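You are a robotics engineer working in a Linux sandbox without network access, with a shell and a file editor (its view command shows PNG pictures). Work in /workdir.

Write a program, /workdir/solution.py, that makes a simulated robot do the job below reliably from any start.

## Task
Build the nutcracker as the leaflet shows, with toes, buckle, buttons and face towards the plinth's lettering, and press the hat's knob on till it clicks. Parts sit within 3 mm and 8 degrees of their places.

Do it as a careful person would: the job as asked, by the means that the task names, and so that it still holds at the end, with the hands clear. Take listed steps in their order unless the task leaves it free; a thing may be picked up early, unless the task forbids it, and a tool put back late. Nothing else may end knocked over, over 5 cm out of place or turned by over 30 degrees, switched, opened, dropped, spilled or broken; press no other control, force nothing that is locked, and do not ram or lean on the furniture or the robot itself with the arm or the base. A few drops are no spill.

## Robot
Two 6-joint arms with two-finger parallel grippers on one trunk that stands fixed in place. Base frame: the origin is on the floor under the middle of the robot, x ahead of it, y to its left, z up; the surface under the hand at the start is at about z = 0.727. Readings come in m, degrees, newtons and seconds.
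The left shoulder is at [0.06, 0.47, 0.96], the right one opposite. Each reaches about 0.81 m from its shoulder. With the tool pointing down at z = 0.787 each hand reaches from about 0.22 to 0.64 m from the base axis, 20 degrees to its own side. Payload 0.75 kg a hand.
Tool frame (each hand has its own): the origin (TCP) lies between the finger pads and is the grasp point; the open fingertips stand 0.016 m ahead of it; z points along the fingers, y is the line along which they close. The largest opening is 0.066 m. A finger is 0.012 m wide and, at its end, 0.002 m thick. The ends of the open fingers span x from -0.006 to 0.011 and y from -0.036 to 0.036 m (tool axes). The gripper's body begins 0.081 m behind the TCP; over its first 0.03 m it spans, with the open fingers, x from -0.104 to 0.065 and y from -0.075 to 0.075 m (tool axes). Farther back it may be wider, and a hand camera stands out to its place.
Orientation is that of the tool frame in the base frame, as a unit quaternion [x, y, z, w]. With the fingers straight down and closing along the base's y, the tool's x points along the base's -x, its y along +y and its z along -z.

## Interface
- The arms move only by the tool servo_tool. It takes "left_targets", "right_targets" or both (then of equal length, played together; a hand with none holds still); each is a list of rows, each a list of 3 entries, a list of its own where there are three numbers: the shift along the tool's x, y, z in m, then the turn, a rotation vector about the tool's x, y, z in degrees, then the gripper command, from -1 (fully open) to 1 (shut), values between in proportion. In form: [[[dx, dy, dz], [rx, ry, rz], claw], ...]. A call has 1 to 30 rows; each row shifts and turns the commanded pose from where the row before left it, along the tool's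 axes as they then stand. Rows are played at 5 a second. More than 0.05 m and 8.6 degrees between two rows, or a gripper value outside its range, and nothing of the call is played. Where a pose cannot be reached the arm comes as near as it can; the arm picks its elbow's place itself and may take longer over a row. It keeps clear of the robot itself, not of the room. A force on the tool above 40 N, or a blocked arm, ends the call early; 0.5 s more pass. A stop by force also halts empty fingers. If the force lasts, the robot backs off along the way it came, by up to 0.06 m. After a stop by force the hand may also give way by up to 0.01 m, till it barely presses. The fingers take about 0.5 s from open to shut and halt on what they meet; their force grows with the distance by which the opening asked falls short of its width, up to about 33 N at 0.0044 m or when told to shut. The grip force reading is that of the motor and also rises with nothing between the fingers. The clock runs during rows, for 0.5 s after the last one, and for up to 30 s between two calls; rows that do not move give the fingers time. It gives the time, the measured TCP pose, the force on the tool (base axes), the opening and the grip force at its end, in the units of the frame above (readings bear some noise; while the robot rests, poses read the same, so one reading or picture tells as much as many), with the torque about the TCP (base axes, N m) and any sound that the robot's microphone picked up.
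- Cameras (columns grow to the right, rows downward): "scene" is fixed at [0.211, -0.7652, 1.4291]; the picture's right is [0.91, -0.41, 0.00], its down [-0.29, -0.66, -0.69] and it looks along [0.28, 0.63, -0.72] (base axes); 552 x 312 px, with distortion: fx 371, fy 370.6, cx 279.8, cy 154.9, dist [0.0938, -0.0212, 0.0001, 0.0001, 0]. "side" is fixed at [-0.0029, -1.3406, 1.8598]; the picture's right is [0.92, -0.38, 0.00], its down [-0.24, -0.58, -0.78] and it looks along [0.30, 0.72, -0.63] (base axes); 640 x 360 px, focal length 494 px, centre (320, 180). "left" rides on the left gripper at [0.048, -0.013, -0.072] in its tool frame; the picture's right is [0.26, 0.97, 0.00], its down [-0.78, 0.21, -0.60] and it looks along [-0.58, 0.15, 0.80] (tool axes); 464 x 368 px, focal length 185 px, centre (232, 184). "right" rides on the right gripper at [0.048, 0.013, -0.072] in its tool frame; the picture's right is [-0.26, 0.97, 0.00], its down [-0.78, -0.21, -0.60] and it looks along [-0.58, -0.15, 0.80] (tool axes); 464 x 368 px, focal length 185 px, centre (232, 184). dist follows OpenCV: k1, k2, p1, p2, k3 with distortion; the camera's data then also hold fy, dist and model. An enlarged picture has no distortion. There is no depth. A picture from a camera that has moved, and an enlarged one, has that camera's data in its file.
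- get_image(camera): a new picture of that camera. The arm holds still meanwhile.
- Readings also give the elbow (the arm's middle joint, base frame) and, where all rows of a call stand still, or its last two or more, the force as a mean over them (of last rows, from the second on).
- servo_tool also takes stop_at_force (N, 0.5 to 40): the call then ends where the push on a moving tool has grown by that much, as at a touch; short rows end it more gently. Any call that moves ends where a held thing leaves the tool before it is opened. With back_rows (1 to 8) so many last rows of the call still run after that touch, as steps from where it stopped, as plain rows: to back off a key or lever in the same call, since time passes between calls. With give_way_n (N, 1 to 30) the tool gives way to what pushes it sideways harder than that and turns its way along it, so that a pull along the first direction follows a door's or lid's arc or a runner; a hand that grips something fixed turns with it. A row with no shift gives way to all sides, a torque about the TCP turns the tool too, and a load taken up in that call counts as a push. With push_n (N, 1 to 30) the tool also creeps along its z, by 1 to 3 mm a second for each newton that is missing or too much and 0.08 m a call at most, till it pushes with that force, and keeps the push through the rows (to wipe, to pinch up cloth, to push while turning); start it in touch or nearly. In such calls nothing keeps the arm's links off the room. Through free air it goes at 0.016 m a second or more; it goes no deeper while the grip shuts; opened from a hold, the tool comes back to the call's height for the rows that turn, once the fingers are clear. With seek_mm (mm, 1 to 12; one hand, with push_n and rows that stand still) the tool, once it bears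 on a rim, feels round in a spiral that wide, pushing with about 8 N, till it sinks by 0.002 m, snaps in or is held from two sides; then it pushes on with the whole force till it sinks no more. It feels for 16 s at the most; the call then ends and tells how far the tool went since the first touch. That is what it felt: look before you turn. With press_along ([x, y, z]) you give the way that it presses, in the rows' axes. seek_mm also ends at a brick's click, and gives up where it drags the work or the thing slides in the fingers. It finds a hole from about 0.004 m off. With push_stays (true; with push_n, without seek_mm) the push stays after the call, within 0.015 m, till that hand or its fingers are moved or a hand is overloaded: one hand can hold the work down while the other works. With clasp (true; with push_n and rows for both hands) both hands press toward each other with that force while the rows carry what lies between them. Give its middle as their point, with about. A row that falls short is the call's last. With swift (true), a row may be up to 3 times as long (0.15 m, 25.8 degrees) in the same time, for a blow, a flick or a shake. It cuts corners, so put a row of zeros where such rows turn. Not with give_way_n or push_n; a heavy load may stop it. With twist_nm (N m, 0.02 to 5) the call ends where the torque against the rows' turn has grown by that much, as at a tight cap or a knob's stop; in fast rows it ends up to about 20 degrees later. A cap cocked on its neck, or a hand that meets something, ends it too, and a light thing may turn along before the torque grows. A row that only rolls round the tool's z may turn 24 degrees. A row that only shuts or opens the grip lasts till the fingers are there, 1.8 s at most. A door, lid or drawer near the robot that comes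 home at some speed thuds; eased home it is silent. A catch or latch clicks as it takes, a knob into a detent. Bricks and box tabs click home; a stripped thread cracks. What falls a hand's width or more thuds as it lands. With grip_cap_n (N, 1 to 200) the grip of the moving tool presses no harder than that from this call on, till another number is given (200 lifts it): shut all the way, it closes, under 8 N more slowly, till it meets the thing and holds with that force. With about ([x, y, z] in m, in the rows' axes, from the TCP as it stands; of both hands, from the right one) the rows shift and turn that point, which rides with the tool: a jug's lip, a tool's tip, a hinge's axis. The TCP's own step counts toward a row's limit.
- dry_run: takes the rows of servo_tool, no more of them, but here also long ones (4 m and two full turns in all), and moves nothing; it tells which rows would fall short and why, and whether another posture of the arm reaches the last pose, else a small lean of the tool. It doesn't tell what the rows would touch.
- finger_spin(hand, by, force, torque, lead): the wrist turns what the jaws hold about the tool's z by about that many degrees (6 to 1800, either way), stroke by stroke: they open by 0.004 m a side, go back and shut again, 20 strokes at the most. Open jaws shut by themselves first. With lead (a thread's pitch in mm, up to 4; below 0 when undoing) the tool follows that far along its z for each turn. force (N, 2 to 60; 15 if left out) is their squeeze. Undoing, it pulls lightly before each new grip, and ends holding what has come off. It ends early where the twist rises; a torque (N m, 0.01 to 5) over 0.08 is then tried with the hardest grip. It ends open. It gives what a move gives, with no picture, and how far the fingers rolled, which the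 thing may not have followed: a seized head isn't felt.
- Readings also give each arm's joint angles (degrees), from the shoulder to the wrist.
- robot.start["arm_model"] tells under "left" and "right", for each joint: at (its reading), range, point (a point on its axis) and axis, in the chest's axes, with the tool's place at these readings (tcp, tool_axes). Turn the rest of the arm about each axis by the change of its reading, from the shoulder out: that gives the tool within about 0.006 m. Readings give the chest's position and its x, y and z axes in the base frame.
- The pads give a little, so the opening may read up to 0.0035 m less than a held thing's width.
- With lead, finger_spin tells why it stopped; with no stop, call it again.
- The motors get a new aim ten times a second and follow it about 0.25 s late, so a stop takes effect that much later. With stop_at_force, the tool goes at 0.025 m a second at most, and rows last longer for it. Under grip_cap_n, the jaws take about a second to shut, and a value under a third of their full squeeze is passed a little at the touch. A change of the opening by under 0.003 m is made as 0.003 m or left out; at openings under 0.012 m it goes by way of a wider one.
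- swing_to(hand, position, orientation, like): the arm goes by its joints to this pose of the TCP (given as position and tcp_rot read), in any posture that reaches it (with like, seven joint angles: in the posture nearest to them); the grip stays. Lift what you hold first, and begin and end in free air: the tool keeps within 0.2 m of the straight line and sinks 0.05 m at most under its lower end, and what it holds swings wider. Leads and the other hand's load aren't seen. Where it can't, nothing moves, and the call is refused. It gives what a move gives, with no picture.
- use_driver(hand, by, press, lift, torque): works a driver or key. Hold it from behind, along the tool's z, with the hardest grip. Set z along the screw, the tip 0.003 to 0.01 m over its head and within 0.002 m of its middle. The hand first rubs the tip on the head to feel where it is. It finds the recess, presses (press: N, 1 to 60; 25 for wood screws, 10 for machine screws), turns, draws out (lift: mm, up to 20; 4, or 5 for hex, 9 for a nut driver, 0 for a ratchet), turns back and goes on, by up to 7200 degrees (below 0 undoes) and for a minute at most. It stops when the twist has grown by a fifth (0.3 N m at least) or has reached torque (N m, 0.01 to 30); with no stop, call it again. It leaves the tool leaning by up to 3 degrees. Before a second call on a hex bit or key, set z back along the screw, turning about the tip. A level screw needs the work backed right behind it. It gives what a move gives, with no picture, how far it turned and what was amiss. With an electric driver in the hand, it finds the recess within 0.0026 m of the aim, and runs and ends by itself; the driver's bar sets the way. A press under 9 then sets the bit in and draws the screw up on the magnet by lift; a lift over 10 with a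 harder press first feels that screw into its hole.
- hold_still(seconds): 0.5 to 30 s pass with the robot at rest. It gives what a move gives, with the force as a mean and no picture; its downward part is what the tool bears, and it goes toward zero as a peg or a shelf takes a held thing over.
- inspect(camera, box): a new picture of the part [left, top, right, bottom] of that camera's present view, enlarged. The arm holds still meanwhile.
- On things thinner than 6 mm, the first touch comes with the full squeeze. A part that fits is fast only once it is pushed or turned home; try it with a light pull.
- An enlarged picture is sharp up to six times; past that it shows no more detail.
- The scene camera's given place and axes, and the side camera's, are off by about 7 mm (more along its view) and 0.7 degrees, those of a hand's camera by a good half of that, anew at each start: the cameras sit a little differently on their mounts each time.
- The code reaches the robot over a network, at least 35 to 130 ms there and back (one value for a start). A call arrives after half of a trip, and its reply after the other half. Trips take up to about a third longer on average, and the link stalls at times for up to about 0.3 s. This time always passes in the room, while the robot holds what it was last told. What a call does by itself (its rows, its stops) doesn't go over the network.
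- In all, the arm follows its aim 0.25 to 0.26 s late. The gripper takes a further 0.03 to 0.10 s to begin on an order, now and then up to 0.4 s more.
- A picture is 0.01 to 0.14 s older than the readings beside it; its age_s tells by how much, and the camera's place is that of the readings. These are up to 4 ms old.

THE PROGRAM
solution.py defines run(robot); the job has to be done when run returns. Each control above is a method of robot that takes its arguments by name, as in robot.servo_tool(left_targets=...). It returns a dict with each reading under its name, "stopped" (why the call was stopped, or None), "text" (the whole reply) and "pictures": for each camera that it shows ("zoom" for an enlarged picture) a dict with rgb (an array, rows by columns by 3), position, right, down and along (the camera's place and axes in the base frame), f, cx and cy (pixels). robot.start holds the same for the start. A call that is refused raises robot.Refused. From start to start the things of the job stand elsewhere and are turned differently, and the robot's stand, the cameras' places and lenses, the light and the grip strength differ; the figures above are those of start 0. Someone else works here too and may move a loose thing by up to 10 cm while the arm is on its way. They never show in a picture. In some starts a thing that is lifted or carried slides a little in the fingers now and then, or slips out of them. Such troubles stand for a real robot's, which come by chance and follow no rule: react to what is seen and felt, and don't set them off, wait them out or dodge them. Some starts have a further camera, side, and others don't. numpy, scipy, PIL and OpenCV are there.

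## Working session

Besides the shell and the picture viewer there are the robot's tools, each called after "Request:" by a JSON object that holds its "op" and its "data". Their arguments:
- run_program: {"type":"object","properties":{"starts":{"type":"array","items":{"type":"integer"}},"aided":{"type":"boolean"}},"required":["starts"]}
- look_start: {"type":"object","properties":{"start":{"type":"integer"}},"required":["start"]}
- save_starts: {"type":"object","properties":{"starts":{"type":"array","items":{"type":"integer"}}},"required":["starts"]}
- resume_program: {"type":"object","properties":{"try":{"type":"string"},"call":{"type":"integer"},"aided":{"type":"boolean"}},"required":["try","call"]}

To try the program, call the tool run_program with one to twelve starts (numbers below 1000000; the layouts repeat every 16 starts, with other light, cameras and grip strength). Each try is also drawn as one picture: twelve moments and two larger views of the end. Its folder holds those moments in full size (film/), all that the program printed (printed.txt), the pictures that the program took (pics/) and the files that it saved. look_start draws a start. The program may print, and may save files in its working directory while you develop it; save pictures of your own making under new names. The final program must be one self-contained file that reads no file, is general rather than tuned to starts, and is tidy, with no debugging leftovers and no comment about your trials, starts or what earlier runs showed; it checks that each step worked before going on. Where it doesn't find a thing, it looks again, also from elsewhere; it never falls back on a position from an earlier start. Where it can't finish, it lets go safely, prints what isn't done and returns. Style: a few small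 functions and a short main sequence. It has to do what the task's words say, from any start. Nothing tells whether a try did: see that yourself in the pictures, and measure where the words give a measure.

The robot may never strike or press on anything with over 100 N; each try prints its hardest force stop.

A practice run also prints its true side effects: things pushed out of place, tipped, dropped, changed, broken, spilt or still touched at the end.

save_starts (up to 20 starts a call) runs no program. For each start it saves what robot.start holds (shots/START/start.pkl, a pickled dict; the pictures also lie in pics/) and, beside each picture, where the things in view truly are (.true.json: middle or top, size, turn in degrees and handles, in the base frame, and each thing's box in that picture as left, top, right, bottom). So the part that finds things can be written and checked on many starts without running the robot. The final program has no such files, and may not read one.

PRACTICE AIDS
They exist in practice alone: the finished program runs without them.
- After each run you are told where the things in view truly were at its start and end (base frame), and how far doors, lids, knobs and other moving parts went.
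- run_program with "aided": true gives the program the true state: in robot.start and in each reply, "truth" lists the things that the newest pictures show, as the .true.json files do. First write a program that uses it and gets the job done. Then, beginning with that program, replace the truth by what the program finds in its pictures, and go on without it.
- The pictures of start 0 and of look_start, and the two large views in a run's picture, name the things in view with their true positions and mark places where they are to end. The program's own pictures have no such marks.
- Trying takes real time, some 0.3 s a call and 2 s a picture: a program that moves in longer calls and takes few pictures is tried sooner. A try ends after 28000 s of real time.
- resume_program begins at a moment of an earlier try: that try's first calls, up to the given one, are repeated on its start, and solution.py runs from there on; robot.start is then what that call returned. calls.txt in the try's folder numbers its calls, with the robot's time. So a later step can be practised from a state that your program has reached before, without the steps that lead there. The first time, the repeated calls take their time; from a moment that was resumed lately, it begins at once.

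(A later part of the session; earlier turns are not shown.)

View /workdir/tmp/sc0.png

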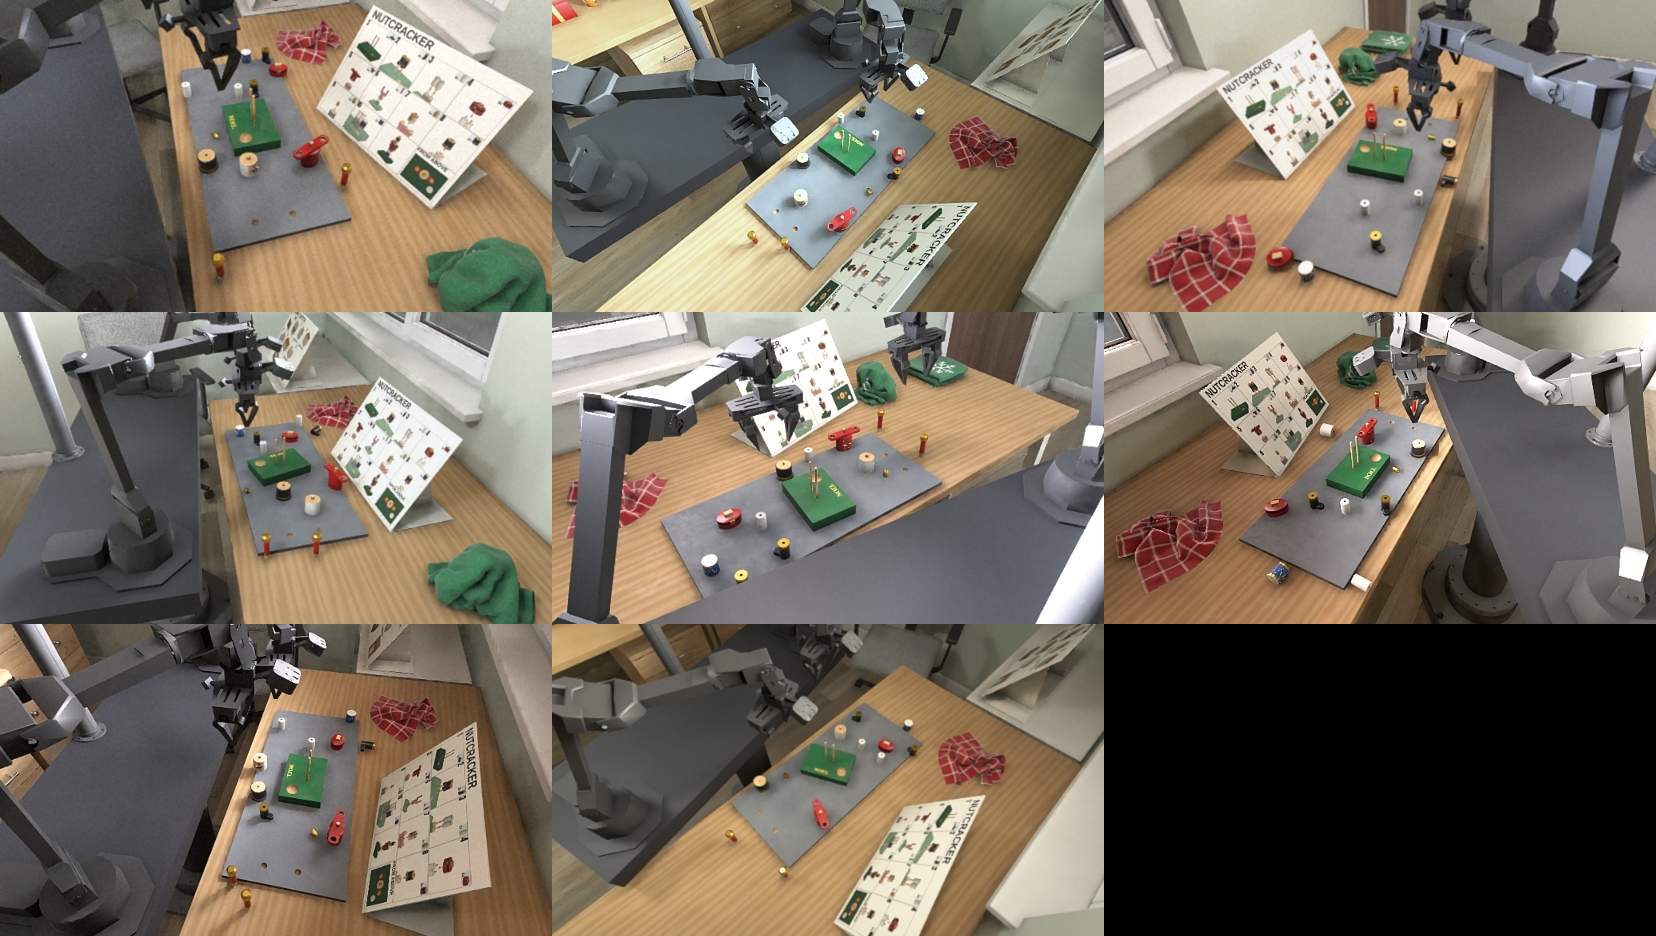

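View /workdir/tmp/sc1.png

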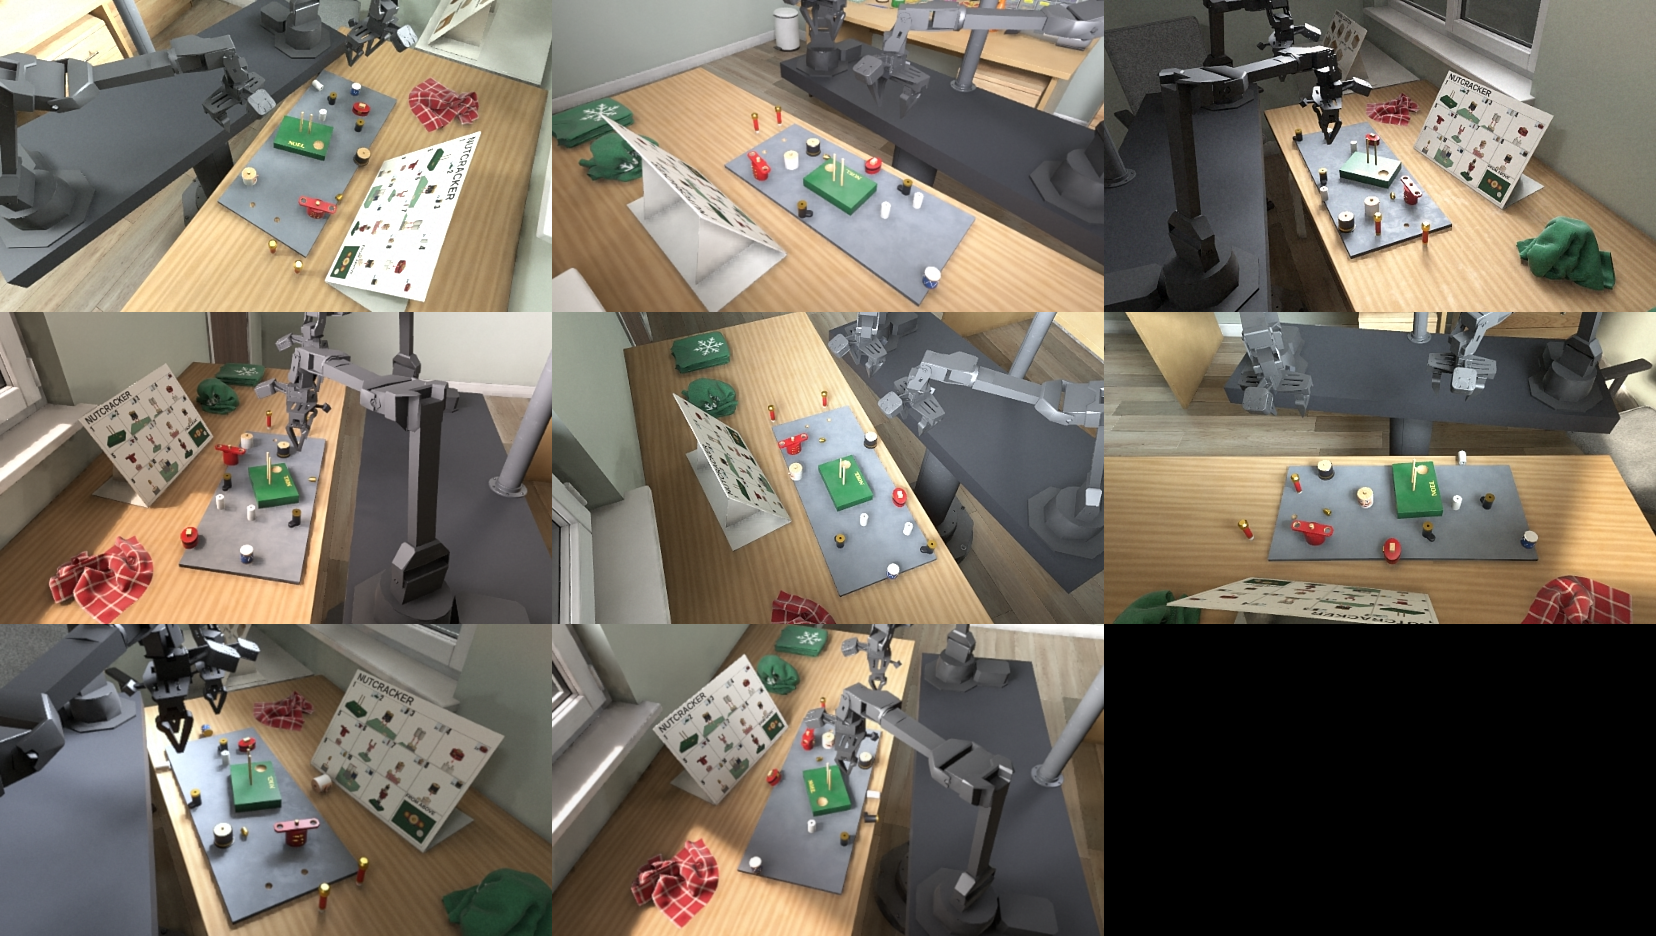

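```bash
cd /workdir; cat > tmp/tr.py <<'E'
import json,pickle
for i in range(16):
    d=pickle.load(open(f'shots/{i}/start.pkl','rb'))
    print('---',i,list(d['pictures']),d['left_position'],d['right_position'],d['chest position'])
    seen={}
    for c in ['scene','right','left','side']:
        try: t=json.load(open(f'shots/{i}/pics/000_{c}.true.json'))['things']
        except Exception as e: continue
        for x in t: seen.setdefault((x['name'],tuple(x['centre'])),[x,[]])[1].append(c[:2])
    s=''
    for k in sorted(seen):
        x,c=seen[k]
        if 'size' not in x: print(x); continue
        s+=f"{x['name'].split()[-1]}({x['centre'][0]:.3f},{x['centre'][1]:.3f},z{x['foot_top_z'][0]:.3f},y{x['yaw']:.0f}{',T%d'%x['tilt'] if x['tilt'] else ''}) "
    print(s)
E
python3 tmp/tr.py
```

```text
--- 0 ['scene', 'right', 'left', 'side'] [0.2816, 0.0634, 1.0761] [0.3275, -0.2593, 1.0817] [0.0001, -0.0001, 0.96]
skirt(0.622,0.148,z0.739,y-21) boot(0.515,0.076,z0.739,y-3) boot(0.615,0.224,z0.739,y9) drum(0.554,0.251,z0.739,y-44) knob(0.355,-0.054,z0.739,y-75,T90) plinth(0.448,-0.062,z0.739,y-98) board(0.448,-0.062,z0.727,y-98) head(0.396,-0.197,z0.739,y39) arm(0.252,-0.418,z0.727,y-154) arm(0.582,-0.322,z0.727,y20) chest(0.542,-0.226,z0.739,y-164) hat(0.308,-0.144,z0.739,y136) leg(0.333,0.151,z0.739,y-113) leg(0.469,0.086,z0.739,y-98) 
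--- 1 ['scene', 'right', 'left', 'side'] [0.4167, 0.2429, 1.0158] [0.3387, -0.0941, 1.0283] [-0.0, 0.0, 0.9602]
skirt(0.516,0.292,z0.744,y-60) boot(0.285,0.336,z0.744,y-72) boot(0.556,0.219,z0.744,y-38) drum(0.442,0.502,z0.732,y103) knob(0.542,0.118,z0.744,y167,T90) plinth(0.377,0.173,z0.744,y-173) board(0.418,0.142,z0.732,y-84) leaflet(0.740,-0.046,z0.732,y-88) head(0.419,-0.066,z0.744,y93) arm(0.427,-0.246,z0.732,y-158) arm(0.503,-0.191,z0.732,y-121) chest(0.562,-0.027,z0.744,y83) hat(0.312,0.028,z0.744,y-48) leg(0.261,0.254,z0.744,y-129) leg(0.404,0.291,z0.744,y-84) 
--- 2 ['scene', 'right', 'left', 'side'] [0.3747, 0.1836, 1.0065] [0.3229, -0.1413, 1.0116] [0.0, -0.0001, 0.96]
skirt(0.634,0.454,z0.733,y21,T23) boot(0.284,0.110,z0.732,y-100,T89) boot(0.425,0.370,z0.749,y-121) drum(0.563,0.470,z0.737,y161) knob(0.359,-0.068,z0.749,y174,T90) plinth(0.492,0.085,z0.749,y-1) board(0.467,0.127,z0.737,y-97) head(0.471,-0.084,z0.749,y15) arm(0.290,-0.224,z0.737,y25) arm(0.522,-0.254,z0.737,y115) chest(0.572,-0.097,z0.749,y108) hat(0.302,-0.017,z0.749,y160) leg(0.358,0.208,z0.749,y-107) leg(0.485,0.276,z0.749,y-97) 
--- 3 ['scene', 'right', 'left', 'side'] [0.3505, 0.0334, 1.0129] [0.3265, -0.2611, 1.0466] [-0.0001, 0.0003, 0.9599]
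skirt(0.502,0.107,z0.750,y163) boot(0.383,0.103,z0.750,y15) boot(0.618,0.156,z0.733,y126,T89) drum(0.325,0.174,z0.750,y-108) knob(0.312,-0.179,z0.750,y87,T90) plinth(0.429,-0.078,z0.750,y-162) board(0.442,-0.096,z0.738,y-86) head(0.486,-0.294,z0.750,y-143) arm(0.336,-0.443,z0.738,y-7) arm(0.459,-0.461,z0.738,y-171) chest(0.585,-0.195,z0.750,y110) hat(0.419,-0.220,z0.750,y146) leg(0.394,0.042,z0.750,y-145) leg(0.558,0.214,z0.750,y86) 
--- 4 ['scene', 'right', 'left', 'side'] [0.4036, 0.1025, 0.963] [0.4665, -0.3195, 0.9905] [-0.0001, -0.0001, 0.9601]
skirt(0.427,0.218,z0.743,y-82) boot(0.232,0.254,z0.743,y-166) boot(0.277,0.145,z0.743,y130) drum(0.306,0.292,z0.743,y-133) knob(0.399,-0.210,z0.743,y-82) plinth(0.393,0.000,z0.743,y3) board(0.413,0.014,z0.731,y-82) leaflet(0.807,-0.126,z0.731,y-67) head(0.456,-0.181,z0.743,y88) arm(0.440,-0.362,z0.731,y8) arm(0.614,-0.329,z0.731,y-135) chest(0.573,-0.175,z0.743,y-87) hat(0.529,0.035,z0.743,y30) leg(0.377,0.155,z0.743,y170) leg(0.561,-0.053,z0.743,y159) 
--- 5 ['scene', 'right', 'left', 'side'] [0.3446, 0.0734, 1.0224] [0.3156, -0.1568, 1.0308] [-0.0001, 0.0001, 0.96]
skirt(0.692,0.092,z0.740,y11) boot(0.408,0.124,z0.740,y-178) boot(0.589,0.090,z0.740,y-115) drum(0.662,0.280,z0.727,y-36,T90) knob(0.361,-0.025,z0.740,y43,T90) plinth(0.471,-0.029,z0.740,y-122) board(0.471,-0.029,z0.728,y-122) head(0.573,-0.252,z0.715,y62,T90) arm(0.260,-0.345,z0.728,y-152) arm(0.391,-0.390,z0.728,y71) chest(0.437,-0.191,z0.740,y-122) hat(0.284,-0.103,z0.740,y-167) leg(0.481,0.321,z0.723,y-126,T90) leg(0.513,0.115,z0.740,y-36) 
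--- 6 ['scene', 'right', 'left', 'side'] [0.3393, 0.0959, 0.9947] [0.2981, -0.1892, 1.0879] [-0.0, -0.0001, 0.9601]
skirt(0.526,0.161,z0.745,y-103) boot(0.345,-0.159,z0.745,y76) boot(0.626,0.167,z0.728,y80,T89) drum(0.566,0.293,z0.745,y98) knob(0.480,-0.198,z0.745,y-51,T90) plinth(0.433,-0.021,z0.745,y-93) board(0.433,-0.021,z0.733,y-93) head(0.291,0.021,z0.745,y-18) arm(0.299,-0.353,z0.733,y119) arm(0.344,-0.402,z0.733,y24) chest(0.533,-0.195,z0.745,y-102) hat(0.309,-0.089,z0.745,y121) leg(0.332,0.213,z0.745,y-145) leg(0.441,0.129,z0.745,y-93) 
--- 7 ['scene', 'right', 'left', 'side'] [0.3184, 0.1527, 1.0335] [0.3425, -0.0843, 1.0241] [-0.0002, 0.0, 0.96]
skirt(0.552,0.219,z0.733,y-173) boot(0.390,0.280,z0.733,y-77) boot(0.641,0.254,z0.733,y-119) drum(0.577,0.357,z0.721,y-31) knob(0.311,-0.080,z0.733,y135,T90) plinth(0.417,0.037,z0.733,y14) board(0.440,0.026,z0.721,y-103) head(0.379,0.182,z0.733,y177) arm(0.319,-0.349,z0.721,y117) arm(0.516,-0.350,z0.721,y32) chest(0.508,-0.150,z0.733,y-37) hat(0.268,-0.157,z0.733,y25) leg(0.475,0.173,z0.733,y-103) leg(0.563,0.157,z0.733,y-30) 
--- 8 ['scene', 'right', 'left', 'side'] [0.3678, 0.3621, 0.9985] [0.2867, -0.0232, 0.9889] [-0.0001, -0.0003, 0.96]
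{'name': 'red napkin', 'centre': [0.589, 0.655, 0.747], 'corners': [[0.462, 0.632, 0.735], [0.606, 0.514, 0.734], [0.69, 0.681, 0.736], [0.475, 0.749, 0.735]], 'top_z': 0.784, 'own_corners': [[0.612, 0.696, 0.734], [0.691, 0.642, 0.739], [0.606, 0.514, 0.734], [0.475, 0.749, 0.735]], 'lies_open': 0.38, 'box': [408, 77, 479, 133]}
skirt(0.393,0.419,z0.745,y21) boot(0.289,0.383,z0.745,y-115) boot(0.431,0.356,z0.745,y-142) drum(0.324,0.476,z0.745,y36) knob(0.552,0.108,z0.745,y171,T90) plinth(0.335,0.188,z0.745,y27) board(0.379,0.202,z0.733,y-77) head(0.323,-0.036,z0.745,y139) arm(0.524,-0.138,z0.733,y-33) arm(0.604,-0.128,z0.733,y-21) chest(0.532,0.025,z0.745,y29) hat(0.517,0.260,z0.745,y-93) leg(0.208,0.402,z0.742,y82,T90) leg(0.319,0.299,z0.745,y-31) 
--- 9 ['scene', 'right', 'left', 'side'] [0.3387, 0.0972, 1.0097] [0.2981, -0.1908, 1.0915] [-0.0001, 0.0, 0.9599]
skirt(0.289,0.028,z0.742,y4) boot(0.295,0.148,z0.742,y4) boot(0.555,0.034,z0.742,y-135) drum(0.469,0.356,z0.742,y19) knob(0.363,-0.097,z0.742,y121,T90) plinth(0.422,0.022,z0.742,y-82) board(0.422,0.022,z0.730,y-82) head(0.462,-0.149,z0.742,y-41) arm(0.358,-0.363,z0.730,y-61) arm(0.442,-0.377,z0.730,y-113) chest(0.559,-0.171,z0.742,y85) hat(0.373,-0.153,z0.742,y72) leg(0.311,0.204,z0.742,y138) leg(0.401,0.171,z0.742,y-82) 
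--- 10 ['scene', 'right', 'left', 'side'] [0.2813, 0.0635, 1.0695] [0.3634, -0.2035, 1.0067] [0.0001, -0.0003, 0.96]
skirt(0.564,0.139,z0.740,y-58) boot(0.299,0.238,z0.740,y-120) boot(0.353,-0.055,z0.740,y-8) drum(0.412,0.215,z0.740,y-73) knob(0.543,-0.190,z0.740,y77,T90) plinth(0.511,-0.048,z0.740,y-38) board(0.478,-0.041,z0.728,y-82) head(0.470,-0.237,z0.740,y111) arm(0.461,-0.331,z0.732,y-82) arm(0.572,-0.395,z0.728,y72) chest(0.592,-0.218,z0.740,y-82) hat(0.383,-0.282,z0.740,y45) leg(0.344,-0.141,z0.740,y113) leg(0.485,0.097,z0.740,y111) 
--- 11 ['scene', 'right', 'left', 'side'] [0.3212, 0.1459, 1.0054] [0.3309, -0.122, 1.031] [0.0001, 0.0002, 0.96]
skirt(0.586,0.292,z0.741,y108) boot(0.333,0.171,z0.741,y143) boot(0.565,0.058,z0.741,y171) drum(0.423,0.322,z0.741,y-100) knob(0.316,-0.033,z0.741,y6,T90) plinth(0.428,0.029,z0.741,y-64) board(0.445,0.035,z0.729,y-88) head(0.572,-0.191,z0.741,y-4) arm(0.385,-0.327,z0.729,y11) arm(0.529,-0.341,z0.729,y9) chest(0.596,-0.079,z0.741,y-6) hat(0.435,-0.162,z0.741,y-123) leg(0.453,0.173,z0.741,y-153) leg(0.552,0.148,z0.741,y80) 
--- 12 ['scene', 'right', 'left', 'side'] [0.3372, 0.105, 1.0374] [0.3157, -0.1574, 1.0325] [-0.0, 0.0, 0.96]
skirt(0.358,0.137,z0.732,y65) boot(0.393,0.318,z0.732,y60) boot(0.599,0.166,z0.732,y-5) drum(0.521,0.324,z0.732,y156) knob(0.445,-0.193,z0.732,y151,T90) plinth(0.476,0.001,z0.732,y-100) board(0.476,0.001,z0.720,y-100) head(0.595,-0.113,z0.732,y81) arm(0.349,-0.344,z0.720,y-86) arm(0.547,-0.380,z0.720,y140) chest(0.549,-0.211,z0.732,y174) hat(0.307,-0.099,z0.732,y-91) leg(0.406,0.241,z0.732,y158) leg(0.501,0.149,z0.732,y-100) 
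--- 13 ['scene', 'right', 'left', 'side'] [0.3347, 0.1104, 0.9965] [0.4407, -0.2767, 0.9959] [-0.0, -0.0001, 0.9603]
skirt(0.642,-0.005,z0.741,y5) boot(0.463,0.232,z0.741,y-63) boot(0.583,0.083,z0.741,y136) drum(0.569,0.327,z0.741,y-132) knob(0.547,-0.193,z0.741,y-148,T90) plinth(0.446,0.041,z0.741,y-169) board(0.502,0.003,z0.729,y-83) head(0.501,-0.095,z0.741,y92) arm(0.485,-0.287,z0.733,y-83) arm(0.637,-0.371,z0.729,y139) chest(0.625,-0.204,z0.741,y-94) hat(0.414,-0.226,z0.741,y-173) leg(0.299,0.172,z0.726,y-87,T90) leg(0.483,0.151,z0.741,y-83) 
--- 14 ['scene', 'right', 'left', 'side'] [0.3728, 0.1862, 0.9777] [0.2696, -0.1029, 1.0732] [0.0001, -0.0001, 0.96]
skirt(0.471,0.314,z0.734,y17) boot(0.279,0.094,z0.734,y-60) boot(0.394,0.321,z0.734,y-150) drum(0.364,0.449,z0.716,y7,T90) knob(0.380,-0.045,z0.734,y-27,T90) plinth(0.444,0.111,z0.734,y83) board(0.413,0.089,z0.722,y-83) head(0.630,0.069,z0.712,y104,T90) arm(0.485,-0.279,z0.722,y-35) arm(0.584,-0.244,z0.722,y-140) chest(0.491,-0.100,z0.734,y-7) hat(0.329,-0.051,z0.735,y84) leg(0.210,0.297,z0.722,y-93,T90) leg(0.391,0.251,z0.735,y38) 
--- 15 ['scene', 'right', 'left', 'side'] [0.3617, 0.2087, 1.0255] [0.324, -0.1389, 1.0107] [-0.0001, -0.0, 0.9601]
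skirt(0.631,0.070,z0.724,y-95,T31) boot(0.294,0.168,z0.720,y-74,T89) boot(0.360,0.268,z0.736,y-16) drum(0.592,0.397,z0.736,y49) knob(0.494,-0.039,z0.736,y-6,T90) plinth(0.448,0.098,z0.736,y113) board(0.472,0.092,z0.724,y-94) head(0.476,-0.117,z0.736,y-148) arm(0.401,-0.275,z0.724,y96) arm(0.528,-0.294,z0.724,y-152) chest(0.547,-0.104,z0.736,y-94) hat(0.338,-0.046,z0.736,y-172) leg(0.295,0.078,z0.720,y91,T90) leg(0.464,0.247,z0.736,y-33) 
```

Request:
{"op": "look_start", "data": {"start": 2}}

```text
time: 0.0
left_position: [0.3747, 0.1836, 1.0065]
left_tcp_rot: [0.002, 1.0, 0.006, -0.006]
left_wrist_force: [0.0, -0.3, 0.2]
left_torque: [-0.01, 0.05, -0.01]
left_grip_width: 0.0661
left_grasp_force: 0.0
left_joint angles: [42.3, 14.0, 0.0, 81.8, 0.0, 85.1, 42.1]
left_elbow: [0.1572, 0.3818, 1.2372]
right_position: [0.3229, -0.1413, 1.0116]
right_tcp_rot: [-0.003, 1.0, -0.006, -0.005]
right_wrist_force: [0.2, 0.4, 0.7]
right_torque: [0.02, -0.01, 0.04]
right_grip_width: 0.0661
right_grasp_force: 0.2
right_joint angles: [51.3, 13.0, 0.0, 82.3, 0.1, 85.6, 50.9]
right_elbow: [0.138, -0.3721, 1.2392]
chest position: [0.0, -0.0001, 0.96]
chest axes: [[1.0, 0.0, 0.0], [0.0, 1.0, 0.0], [0.0, 0.0, 1.0]]
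pictures: runs/002_start2/pics/000_scene.png, runs/002_start2/pics/000_right.png, runs/002_start2/pics/000_left.png, runs/002_start2/pics/000_side.png
```

```bash
cd /workdir; python3 -c "
from PIL import Image
W=Image.new('RGB',(464*2*2,368*2))
for j,c in enumerate(['left','right']):
    W.paste(Image.open(f'shots/2/pics/000_{c}.png').resize((928,736),Image.LANCZOS),(j*928,0))
W.save('tmp/a.png')"
```

```text
(no output)
```

View /workdir/tmp/a.png

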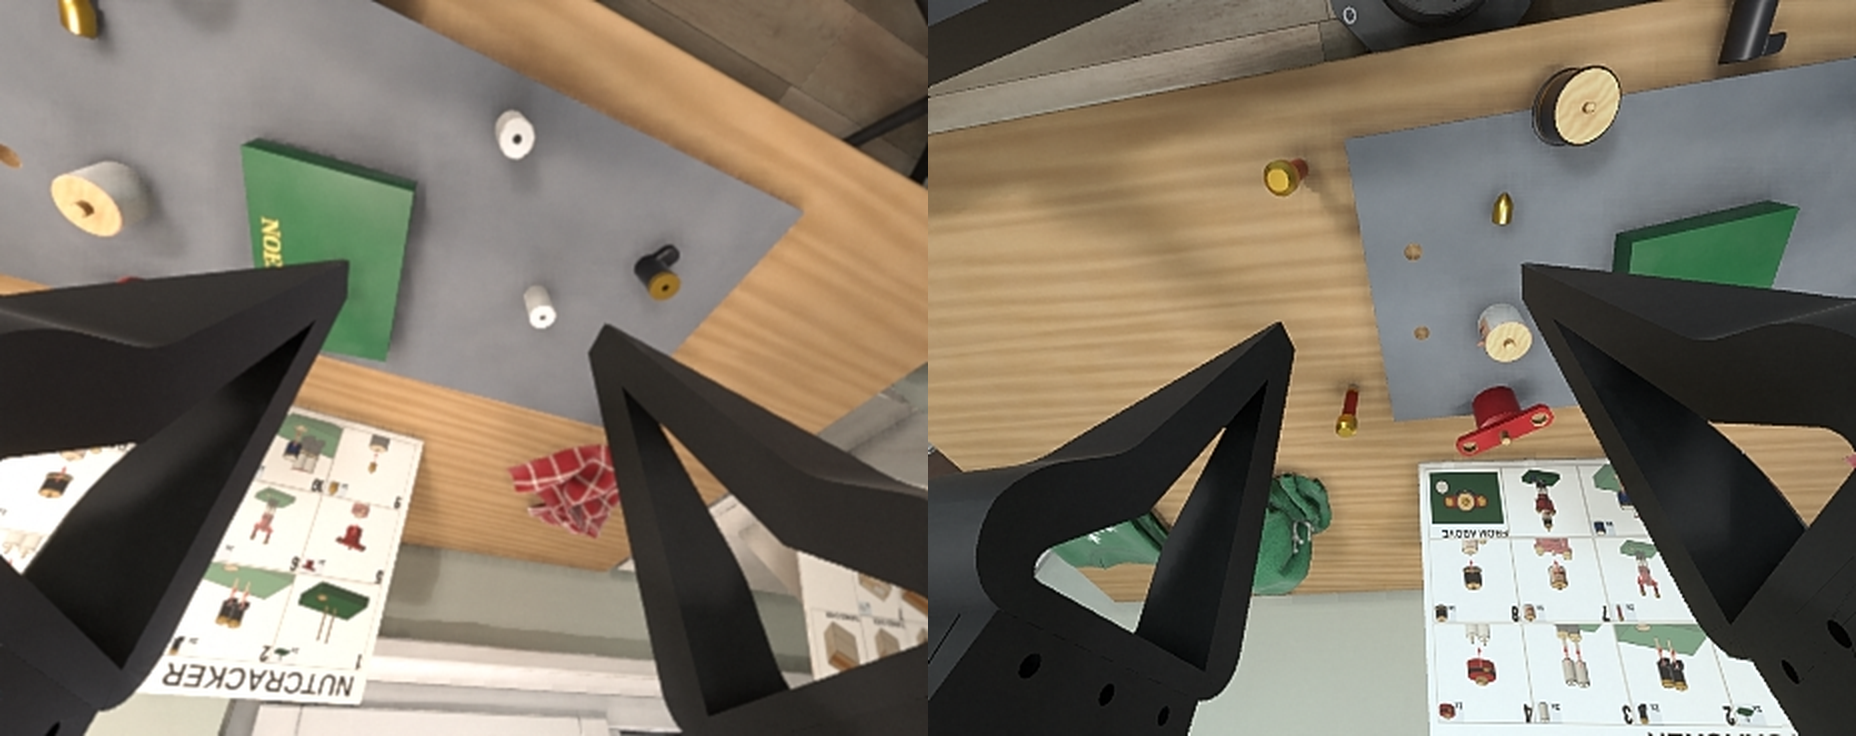

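```bash
cd /workdir; cat > solution.py <<'E'
import time
def run(robot):
    print([a for a in dir(robot) if not a.startswith('_')])
    t=time.time()
    for box in ([310,0,540,215],[325,20,440,110],[400,40,535,140],[310,70,430,165],[380,110,510,210]):
        r=robot.inspect(camera='scene',box=box)
        p=r['pictures']['zoom']
        print({a:(b if a!='rgb' else b.shape) for a,b in p.items()}, time.time()-t)
    print(r.keys()); print(r['text'])
    print(robot.start['truth'])
    r=robot.get_image(camera='left')
    print(r.keys()); print(r['text']); print(r['truth'])
    r=robot.hold_still(seconds=0.5)
    print(r.keys()); print(r['text']); print(r.get('truth'))
    r=robot.servo_tool(left_targets=[[[0,0,0],[0,0,0],-1]])
    print(r.keys(), r['pictures'].keys()); print(r['text']); print(r.get('truth'), time.time()-t)
    r=robot.dry_run(left_targets=[[[-0.9,0,0],[0,0,0],-1]])
    print(r)
E
```

```text
(no output)
```

Request:
{"op": "run_program", "data": {"starts": [0], "aided": true}}

```text
start 0: the program ran to its end; ended at 2 s after 9 calls; force stops 0; side effects: none; picture: runs/003_start0/film.png
truly, at the start (base frame, m): green plinth middle [0.448, -0.062, 0.801], turned -98.0 degrees; black boot middle [0.615, 0.224, 0.76], turned 9.0 degrees; white leg middle [0.469, 0.086, 0.759], turned -98.0 degrees; black boot middle [0.515, 0.076, 0.76], turned -3.0 degrees; white leg middle [0.333, 0.151, 0.759], turned -113.0 degrees; belted coat skirt middle [0.622, 0.148, 0.756], turned -21.0 degrees; red chest middle [0.542, -0.226, 0.772], turned -164.0 degrees; red arm middle [0.252, -0.418, 0.766], turned -154.0 degrees; red arm middle [0.582, -0.322, 0.766], turned 20.0 degrees; painted head middle [0.396, -0.197, 0.765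], turned 39.0 degrees; tall black hat middle [0.308, -0.144, 0.763], turned 136.0 degrees; blue drum middle [0.554, 0.251, 0.757], turned -44.0 degrees; gold hat knob middle [0.355, -0.054, 0.747], turned -75.0 degrees; grey project board middle [0.448, -0.062, 0.733], turned -98.0 degrees
truly, at the end (base frame, m): green plinth middle [0.448, -0.062, 0.801], turned -98.0 degrees; black boot middle [0.615, 0.224, 0.76], turned 9.0 degrees; white leg middle [0.469, 0.086, 0.759], turned -98.0 degrees; black boot middle [0.515, 0.076, 0.76], turned -3.0 degrees; white leg middle [0.333, 0.151, 0.759], turned -113.0 degrees; belted coat skirt middle [0.622, 0.148, 0.756], turned -21.0 degrees; red chest middle [0.542, -0.226, 0.772], turned -164.0 degrees; red arm middle [0.252, -0.418, 0.766], turned -154.0 degrees; red arm middle [0.582, -0.322, 0.766], turned 20.0 degrees; painted head middle [0.396, -0.197, 0.765], turned 39.0 degrees; tall black hat middle [0.308, -0.144, 0.763], turned 136.0 degrees; blue drum middle [0.554, 0.251, 0.757], turned -44.0 degrees; gold hat knob middle [0.355, -0.054, 0.747], turned -75.0 degrees; grey project board middle [0.448, -0.062, 0.733], turned -98.0 degrees
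e': [0.448, -0.062, 0.733], 'size': [0.66, 0.3, 0.012], 'yaw': -98.0, 'tilt': 0, 'foot_top_z': [0.727, 0.739]}] 2.655749797821045
{'stopped': None, 'text': 'left hand would fall short: row 1 (row 1: the arm is stretched; short by 0.81 m and 0.0 degrees; no clear posture reaches the last pose from here)', 'left hand would fall short': 'row 1 (row 1: the arm is stretched; short by 0.81 m and 0.0 degrees; no clear posture reaches the last pose from here)', 'truth': [{'name': 'green plinth', 'centre': [0.448, -0.062, 0.801], 'size': [0.17, 0.12, 0.125], 'yaw': -98.0, 'tilt': 0, 'foot_top_z': [0.739, 0.864]}, {'name': 'black boot', 'centre': [0.615, 0.224, 0.76], 'size': [0.025, 0.039, 0.042], 'yaw': 9.0, 'tilt': 0, 'foot_top_z': [0.739, 0.781]}, {'name': 'white leg', 'centre': [0.469, 0.086, 0.759], 'size': [0.023, 0.022, 0.04], 'yaw': -98.0, 'tilt': 0, 'foot_top_z': [0.739, 0.779]}, {'name': 'black boot', 'centre': [0.515, 0.076, 0.76], 'size': [0.025, 0.039, 0.042], 'yaw': -3.0, 'tilt': 0, 'foot_top_z': [0.739, 0.781]}, {'name': 'white leg', 'centre': [0.333, 0.151, 0.759], 'size': [0.023, 0.022, 0.04], 'yaw': -113.0, 'tilt': 0, 'foot_top_z': [0.739, 0.779]}, {'name': 'belted coat skirt', 'centre': [0.622, 0.148, 0.756], 'size': [0.058, 0.042, 0.035], 'yaw': -21.0, 'tilt': 0, 'foot_top_z': [0.739, 0.774]}, {'name': 'red chest', 'centre': [0.542, -0.226, 0.772], 'size': [0.104, 0.04, 0.067], 'yaw': -164.0, 'tilt': 0, 'foot_top_z': [0.739, 0.806]}, {'name': 'red arm', 'centre': [0.252, -0.418, 0.766], 'size': [0.022, 0.022, 0.078], 'yaw': -154.0, 'tilt': 0, 'foot_top_z': [0.727, 0.805]}, {'name': 'red arm', 'centre': [0.582, -0.322, 0.766], 'size': [0.022, 0.022, 0.078], 'yaw': 20.0, 'tilt': 0, 'foot_top_z': [0.727, 0.805]}, {'name': 'painted head', 'centre': [0.396, -0.197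, 0.765], 'size': [0.042, 0.048, 0.052], 'yaw': 39.0, 'tilt': 0, 'foot_top_z': [0.739, 0.791]}, {'name': 'tall black hat', 'centre': [0.308, -0.144, 0.763], 'size': [0.048, 0.046, 0.049], 'yaw': 136.0, 'tilt': 0, 'foot_top_z': [0.739, 0.788]}, {'name': 'blue drum', 'centre': [0.554, 0.251, 0.757], 'size': [0.032, 0.032, 0.036], 'yaw': -44.0, 'tilt': 0, 'foot_top_z': [0.739, 0.775]}, {'name': 'gold hat knob', 'centre': [0.355, -0.054, 0.747], 'size': [0.016, 0.016, 0.023], 'yaw': -75.0, 'tilt': 90, 'foot_top_z': [0.739, 0.755]}, {'name': 'grey project board', 'centre': [0.448, -0.062, 0.733], 'size': [0.66, 0.3, 0.012], 'yaw': -98.0, 'tilt': 0, 'foot_top_z': [0.727, 0.739]}], 'pictures': {}}
```

```bash
cd /workdir/runs/003_start0; ls -R . | head -50; cat calls.txt; cut -c1-400 printed.txt | head -80
```

```text
.:
calls.txt
film
film.png
pics
printed.txt
solution.py

./film:
00_0s.png
01_0s.png
02_0s.png
03_0s.png
04_0s.png
05_0s.png
06_2s.png
07_2s.png
08_2s.png
09_2s.png
10_2s.png
11_2s.png

./pics:
000_left.json
000_left.png
000_right.json
000_right.png
000_scene.json
000_scene.png
000_side.json
000_side.png
001_zoom.json
001_zoom.png
002_zoom.json
002_zoom.png
003_zoom.json
003_zoom.png
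004_zoom.json
004_zoom.png
005_zoom.json
005_zoom.png
006_left.json
006_left.png
1 0.1 s inspect
2 0.1 s inspect
3 0.2 s inspect
4 0.2 s inspect
5 0.3 s inspect
6 0.4 s get_image
7 1.4 s hold_still
8 2.2 s servo_tool
9 2.3 s dry_run
['Refused', 'start']
{'position': array([ 0.211 , -0.7652,  1.4291]), 'right': array([ 0.9143, -0.405 ,  0.    ]), 'down': array([-0.2918, -0.6587, -0.6936]), 'along': array([ 0.2809,  0.6341, -0.7204]), 'f': 548.6, 'cx': 147.1, 'cy': 225.7, 'age_s': 0.069, 'rgb': (315, 552, 3)} 0.375530481338501
{'position': array([ 0.211 , -0.7652,  1.4291]), 'right': array([ 0.9143, -0.405 ,  0.    ]), 'down': array([-0.2918, -0.6587, -0.6936]), 'along': array([ 0.2809,  0.6341, -0.7204]), 'f': 1308.2, 'cx': -80.4, 'cy': 470.1, 'age_s': 0.062, 'rgb': (315, 552, 3)} 0.6379027366638184
{'position': array([ 0.211 , -0.7652,  1.4291]), 'right': array([ 0.9143, -0.405 ,  0.    ]), 'down': array([-0.2918, -0.6587, -0.6936]), 'along': array([ 0.2809,  0.6341, -0.7204]), 'f': 1182.6, 'cx': -304.6, 'cy': 360.3, 'age_s': 0.065, 'rgb': (315, 552, 3)} 0.8755393028259277
{'position': array([ 0.211 , -0.7652,  1.4291]), 'right': array([ 0.9143, -0.405 ,  0.    ]), 'down': array([-0.2918, -0.6587, -0.6936]), 'along': array([ 0.2809,  0.6341, -0.7204]), 'f': 1232.4, 'cx': -20.0, 'cy': 280.9, 'age_s': 0.059, 'rgb': (315, 552, 3)} 1.1149342060089111
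{'position': array([ 0.211 , -0.7652,  1.4291]), 'right': array([ 0.9143, -0.405 ,  0.    ]), 'down': array([-0.2918, -0.6587, -0.6936]), 'along': array([ 0.2809,  0.6341, -0.7204]), 'f': 1175.1, 'cx': -234.9, 'cy': 141.3, 'age_s': 0.119, 'rgb': (315, 552, 3)} 1.348367691040039
dict_keys(['stopped', 'text', '3.17 times; it has an f, cx and cy of its own', 'truth', 'pictures'])
3.17 times; it has an f, cx and cy of its own
[{'name': 'green plinth', 'centre': [0.448, -0.062, 0.801], 'size': [0.17, 0.12, 0.125], 'yaw': -98.0, 'tilt': 0, 'foot_top_z': [0.739, 0.864]}, {'name': 'black boot', 'centre': [0.615, 0.224, 0.76], 'size': [0.025, 0.039, 0.042], 'yaw': 9.0, 'tilt': 0, 'foot_top_z': [0.739, 0.781]}, {'name': 'white leg', 'centre': [0.469, 0.086, 0.759], 'size': [0.023, 0.022, 0.04], 'yaw': -98.0, 'tilt': 0, 'foot
dict_keys(['stopped', 'text', 'taken', 'truth', 'pictures'])
taken
[{'name': 'green plinth', 'centre': [0.448, -0.062, 0.801], 'size': [0.17, 0.12, 0.125], 'yaw': -98.0, 'tilt': 0, 'foot_top_z': [0.739, 0.864]}, {'name': 'black boot', 'centre': [0.615, 0.224, 0.76], 'size': [0.025, 0.039, 0.042], 'yaw': 9.0, 'tilt': 0, 'foot_top_z': [0.739, 0.781]}, {'name': 'white leg', 'centre': [0.469, 0.086, 0.759], 'size': [0.023, 0.022, 0.04], 'yaw': -98.0, 'tilt': 0, 'foot
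dict_keys(['stopped', 'text', 'time', 'left_position', 'left_tcp_rot', 'left_wrist_force', 'left_mean force', 'left_torque', 'left_grip_width', 'left_grasp_force', 'left_joint angles', 'left_elbow', 'right_position', 'right_tcp_rot', 'right_wrist_force', 'right_mean force', 'right_torque', 'right_grip_width', 'right_grasp_force', 'right_joint angles', 'right_elbow', 'chest position', 'chest axes',
time: 1.4
left_position: [0.2816, 0.0639, 1.0761]
left_tcp_rot: [0.002, 1.0, 0.01, -0.003]
left_wrist_force: [0.6, -1.2, -1.2]
left_mean force: [-0.18, 0.55, -0.56]
left_torque: [0.09, -0.01, -0.03]
left_grip_width: 0.066
left_grasp_force: 0.0
left_joint angles: [61.4, 23.3, 0.0, 54.3, -0.1, 103.5, 61.1]
left_elbow: [0.1429, 0.3179, 1.2121]
right_position: [0.3276, -0.2592, 1.0817]
right_tcp_rot: [-0.001, 1.0, -0.004, -0.005]
right_wrist_force: [1.5, 2.3, 1.4]
right_mean force: [1.73, 1.41, 2.13]
right_torque: [-0.1, 0.11, 0.01]
right_grip_width: 0.066
right_grasp_force: 0.1
right_joint angles: [38.2, -3.0, 0.0, 89.4, 0.1, 94.4, 38.0]
right_elbow: [0.0941, -0.4429, 1.2629]
chest position: [0.0001, -0.0001, 0.96]
chest axes: [[1.0, 0.0, 0.0], [0.0, 1.0, 0.0], [0.0, 0.0, 1.0]]
[{'name': 'green plinth', 'centre': [0.448, -0.062, 0.801], 'size': [0.17, 0.12, 0.125], 'yaw': -98.0, 'tilt': 0, 'foot_top_z': [0.739, 0.864]}, {'name': 'black boot', 'centre': [0.615, 0.224, 0.76], 'size': [0.025, 0.039, 0.042], 'yaw': 9.0, 'tilt': 0, 'foot_top_z': [0.739, 0.781]}, {'name': 'white leg', 'centre': [0.469, 0.086, 0.759], 'size': [0.023, 0.022, 0.04], 'yaw': -98.0, 'tilt': 0, 'foot
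dict_keys(['stopped', 'text', 'time', 'left_position', 'left_tcp_rot', 'left_wrist_force', 'left_mean force', 'left_torque', 'left_grip_width', 'left_grasp_force', 'left_joint angles', 'left_elbow', 'right_position', 'right_tcp_rot', 'right_wrist_force', 'right_mean force', 'right_torque', 'right_grip_width', 'right_grasp_force', 'right_joint angles', 'right_elbow', "left joints allow a turn about
time: 2.2
left_position: [0.2816, 0.0639, 1.0761]
left_tcp_rot: [0.002, 1.0, 0.01, -0.003]
left_wrist_force: [0.0, -0.3, 0.3]
left_mean force: [0.07, -0.32, 0.16]
left_torque: [0.1, 0.02, 0.04]
left_grip_width: 0.066
left_grasp_force: 0.1
left_joint angles: [61.4, 23.3, 0.0, 54.3, -0.1, 103.5, 61.1]
left_elbow: [0.1429, 0.3179, 1.2121]
right_position: [0.3276, -0.2592, 1.0817]
right_tcp_rot: [-0.001, 1.0, -0.004, -0.005]
right_wrist_force: [2.4, 1.0, 2.1]
right_mean force: [1.71, 1.31, 2.07]
right_torque: [-0.09, 0.08, -0.01]
right_grip_width: 0.066
right_grasp_force: 0.1
right_joint angles: [38.2, -3.0, 0.0, 89.4, 0.1, 94.4, 38.0]
right_elbow: [0.0941, -0.4429, 1.2629]
left joints allow a turn about the tool's z of: [230.0, -110.0]
chest position: [0.0001, -0.0001, 0.96]
chest axes: [[1.0, 0.0, 0.0], [0.0, 1.0, 0.0], [0.0, 0.0, 1.0]]
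[{'name': 'green plinth', 'centre': [0.448, -0.062, 0.801], 'size': [0.17, 0.12, 0.125], 'yaw': -98.0, 'tilt': 0, 'foot_top_z': [0.739, 0.864]}, {'name': 'black boot', 'centre': [0.615, 0.224, 0.76], 'size': [0.025, 0.039, 0.042], 'yaw': 9.0, 'tilt': 0, 'foot_top_z': [0.739, 0.781]}, {'name': 'white leg', 'centre': [0.469, 0.086, 0.759], 'size': [0.023, 0.022, 0.04], 'yaw': -98.0, 'tilt': 0, 'foot
{'stopped': None, 'text': 'left hand would fall short: row 1 (row 1: the arm is stretched; short by 0.81 m and 0.0 degrees; no clear posture reaches the last pose from here)', 'left hand would fall short': 'row 1 (row 1: the arm is stretched; short by 0.81 m and 0.0 degrees; no clear posture reaches the last pose from here)', 'truth': [{'name': 'green plinth', 'centre': [0.448, -0.062, 0.801], 'si
```

```bash
cd /workdir; cat > tmp/mont.py <<'E'
import sys
from PIL import Image, ImageDraw
def mont(files,out,cols=3,scale=1.0,label=True):
    ims=[Image.open(f).convert('RGB') if isinstance(f,str) else Image.fromarray(f) for f in files]
    ims=[i.resize((int(i.width*scale),int(i.height*scale)),Image.LANCZOS) for i in ims]
    w=max(i.width for i in ims);h=max(i.height for i in ims)
    W=Image.new('RGB',(w*cols,h*((len(ims)+cols-1)//cols)))
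    for j,i in enumerate(ims):
        W.paste(i,((j%cols)*w,(j//cols)*h))
        if label and isinstance(files[j],str): ImageDraw.Draw(W).text(((j%cols)*w+3,(j//cols)*h+3),files[j].split('/')[-1][:-4],fill=(255,255,0))
    W.save(out)
if __name__=='__main__':
    mont(sys.argv[4:],sys.argv[1],int(sys.argv[2]),float(sys.argv[3]))
E
cat > solution.py <<'E'
import numpy as np
def run(robot):
    for box in ([330,25,400,75],[385,45,455,95],[440,70,530,130],[320,60,400,125],[370,85,440,140],[420,105,505,165],[360,120,430,180],[395,145,480,210]):
        r=robot.inspect(camera='scene',box=box)
    import json
    for t in json.load(open('/workdir/shots/0/pics/000_scene.true.json'))['things']:
        b=t['box']; c=[(b[0]+b[2])/2,(b[1]+b[3])/2]
        robot.inspect(camera='scene',box=[c[0]-46,c[1]-26,c[0]+46,c[1]+26])
    for t in json.load(open('/workdir/shots/0/pics/000_right.true.json'))['things']:
        b=t.get('box')
        if not b: continue
        c=[(b[0]+b[2])/2,(b[1]+b[3])/2]
        try:
            r=robot.inspect(camera='right',box=[c[0]-38,c[1]-30,c[0]+38,c[1]+30])
            print(t['name'],c,r['text'],{a:(b if a!='rgb' else b.shape) for a,b in r['pictures']['zoom'].items()})
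        except robot.Refused as e: print(e)
E
```

```text
(no output)
```

Request:
{"op": "run_program", "data": {"starts": [0], "aided": true}}

```text
start 0: the program ran to its end; ended at 2 s after 32 calls; force stops 0; side effects: none; picture: runs/004_start0/film.png
truly, at the start (base frame, m): green plinth middle [0.448, -0.062, 0.801], turned -98.0 degrees; black boot middle [0.615, 0.224, 0.76], turned 9.0 degrees; white leg middle [0.469, 0.086, 0.759], turned -98.0 degrees; black boot middle [0.515, 0.076, 0.76], turned -3.0 degrees; white leg middle [0.333, 0.151, 0.759], turned -113.0 degrees; belted coat skirt middle [0.622, 0.148, 0.756], turned -21.0 degrees; red chest middle [0.542, -0.226, 0.772], turned -164.0 degrees; red arm middle [0.252, -0.418, 0.766], turned -154.0 degrees; red arm middle [0.582, -0.322, 0.766], turned 20.0 degrees; painted head middle [0.396, -0.197, 0.765], turned 39.0 degrees; tall black hat middle [0.308, -0.144, 0.763], turned 136.0 degrees; blue drum middle [0.554, 0.251, 0.757], turned -44.0 degrees; gold hat knob middle [0.355, -0.054, 0.747], turned -75.0 degrees; grey project board middle [0.448, -0.062, 0.733], turned -98.0 degrees
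truly, at the end (base frame, m): green plinth middle [0.448, -0.062, 0.801], turned -98.0 degrees; black boot middle [0.615, 0.224, 0.76], turned 9.0 degrees; white leg middle [0.469, 0.086, 0.759], turned -98.0 degrees; black boot middle [0.515, 0.076, 0.76], turned -3.0 degrees; white leg middle [0.333, 0.151, 0.759], turned -113.0 degrees; belted coat skirt middle [0.622, 0.148, 0.756], turned -21.0 degrees; red chest middle [0.542, -0.226, 0.772], turned -164.0 degrees; red arm middle [0.252, -0.418, 0.766], turned -154.0 degrees; red arm middle [0.582, -0.322, 0.766], turned 20.0 degrees; painted head middle [0.396, -0.197, 0.765], turned 39.0 degrees; tall black hat middle [0.308, -0.144, 0.763], turned 136.0 degrees; blue drum middle [0.554, 0.251, 0.757], turned -44.0 degrees; gold hat knob middle [0.355, -0.054, 0.747], turned -75.0 degrees; grey project board middle [0.448, -0.062, 0.733], turned -98.0 degrees
, 'down': array([ 0.7827, -0.1994,  0.5896]), 'along': array([ 0.5679, -0.1587, -0.8077]), 'f': 1130.9, 'cx': -842.5, 'cy': 483.2, 'age_s': 0.039, 'rgb': (368, 464, 3)}
red chest [270.0, 175.0] 6.11 times; it has an f, cx and cy of its own {'position': array([ 0.2796, -0.2453,  1.1539]), 'right': array([ 0.2546,  0.967 , -0.011 ]), 'down': array([ 0.7827, -0.1994,  0.5896]), 'along': array([ 0.5679, -0.1587, -0.8077]), 'f': 1130.9, 'cx': 0.0, 'cy': 238.9, 'age_s': 0.042, 'rgb': (368, 464, 3)}
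red arm [140.0, 53.5] 6.11 times; it has an f, cx and cy of its own {'position': array([ 0.2796, -0.2453,  1.1539]), 'right': array([ 0.2546,  0.967 , -0.011 ]), 'down': array([ 0.7827, -0.1994,  0.5896]), 'along': array([ 0.5679, -0.1587, -0.8077]), 'f': 1130.9, 'cx': 793.7, 'cy': 980.7, 'age_s': 0.045, 'rgb': (368, 464, 3)}
red arm [235.0, 189.5] 6.11 times; it has an f, cx and cy of its own {'position': array([ 0.2796, -0.2453,  1.1539]), 'right': array([ 0.2546,  0.967 , -0.011 ]), 'down': array([ 0.7827, -0.1994,  0.5896]), 'along': array([ 0.5679, -0.1587, -0.8077]), 'f': 1130.9, 'cx': 213.7, 'cy': 150.4, 'age_s': 0.038, 'rgb': (368, 464, 3)}
painted head [278.0, 106.5] 6.11 times; it has an f, cx and cy of its own {'position': array([ 0.2796, -0.2453,  1.1539]), 'right': array([ 0.2546,  0.967 , -0.011 ]), 'down': array([ 0.7827, -0.1994,  0.5896]), 'along': array([ 0.5679, -0.1587, -0.8077]), 'f': 1130.9, 'cx': -48.8, 'cy': 657.2, 'age_s': 0.041, 'rgb': (368, 464, 3)}
tall black hat [303.0, 48.0] 6.11 times; it has an f, cx and cy of its own {'position': array([ 0.2796, -0.2453,  1.1539]), 'right': array([ 0.2546,  0.967 , -0.011 ]), 'down': array([ 0.7827, -0.1994,  0.5896]), 'along': array([ 0.5679, -0.1587, -0.8077]), 'f': 1130.9, 'cx': -201.5, 'cy': 1014.3, 'age_s': 0.044, 'rgb': (368, 464, 3)}
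gold hat knob [352.0, 65.0] 6.11 times; it has an f, cx and cy of its own {'position': array([ 0.2796, -0.2453,  1.1539]), 'right': array([ 0.2546,  0.967 , -0.011 ]), 'down': array([ 0.7827, -0.1994,  0.5896]), 'along': array([ 0.5679, -0.1587, -0.8077]), 'f': 1130.9, 'cx': -500.6, 'cy': 910.5, 'age_s': 0.037, 'rgb': (368, 464, 3)}
grey project board [318.5, 97.0] 6.11 times; it has an f, cx and cy of its own {'position': array([ 0.2796, -0.2453,  1.1539]), 'right': array([ 0.2546,  0.967 , -0.011 ]), 'down': array([ 0.7827, -0.1994,  0.5896]), 'along': array([ 0.5679, -0.1587, -0.8077]), 'f': 1130.9, 'cx': -296.1, 'cy': 715.2, 'age_s': 0.04, 'rgb': (368, 464, 3)}
```

```bash
cd /workdir; P=runs/004_start0/pics; python3 tmp/mont.py tmp/a.png 3 1.15 runs/003_start0/pics/001_zoom.png $P/00[1-8]_zoom.png; python3 tmp/mont.py tmp/b.png 3 1.1 $P/009_zoom.png $P/01?_zoom.png $P/02[01]_zoom.png;  python3 tmp/mont.py tmp/c.png 4 1 $P/02[3-9]_zoom.png $P/03[01]_zoom.png
```

```text
(no output)
```

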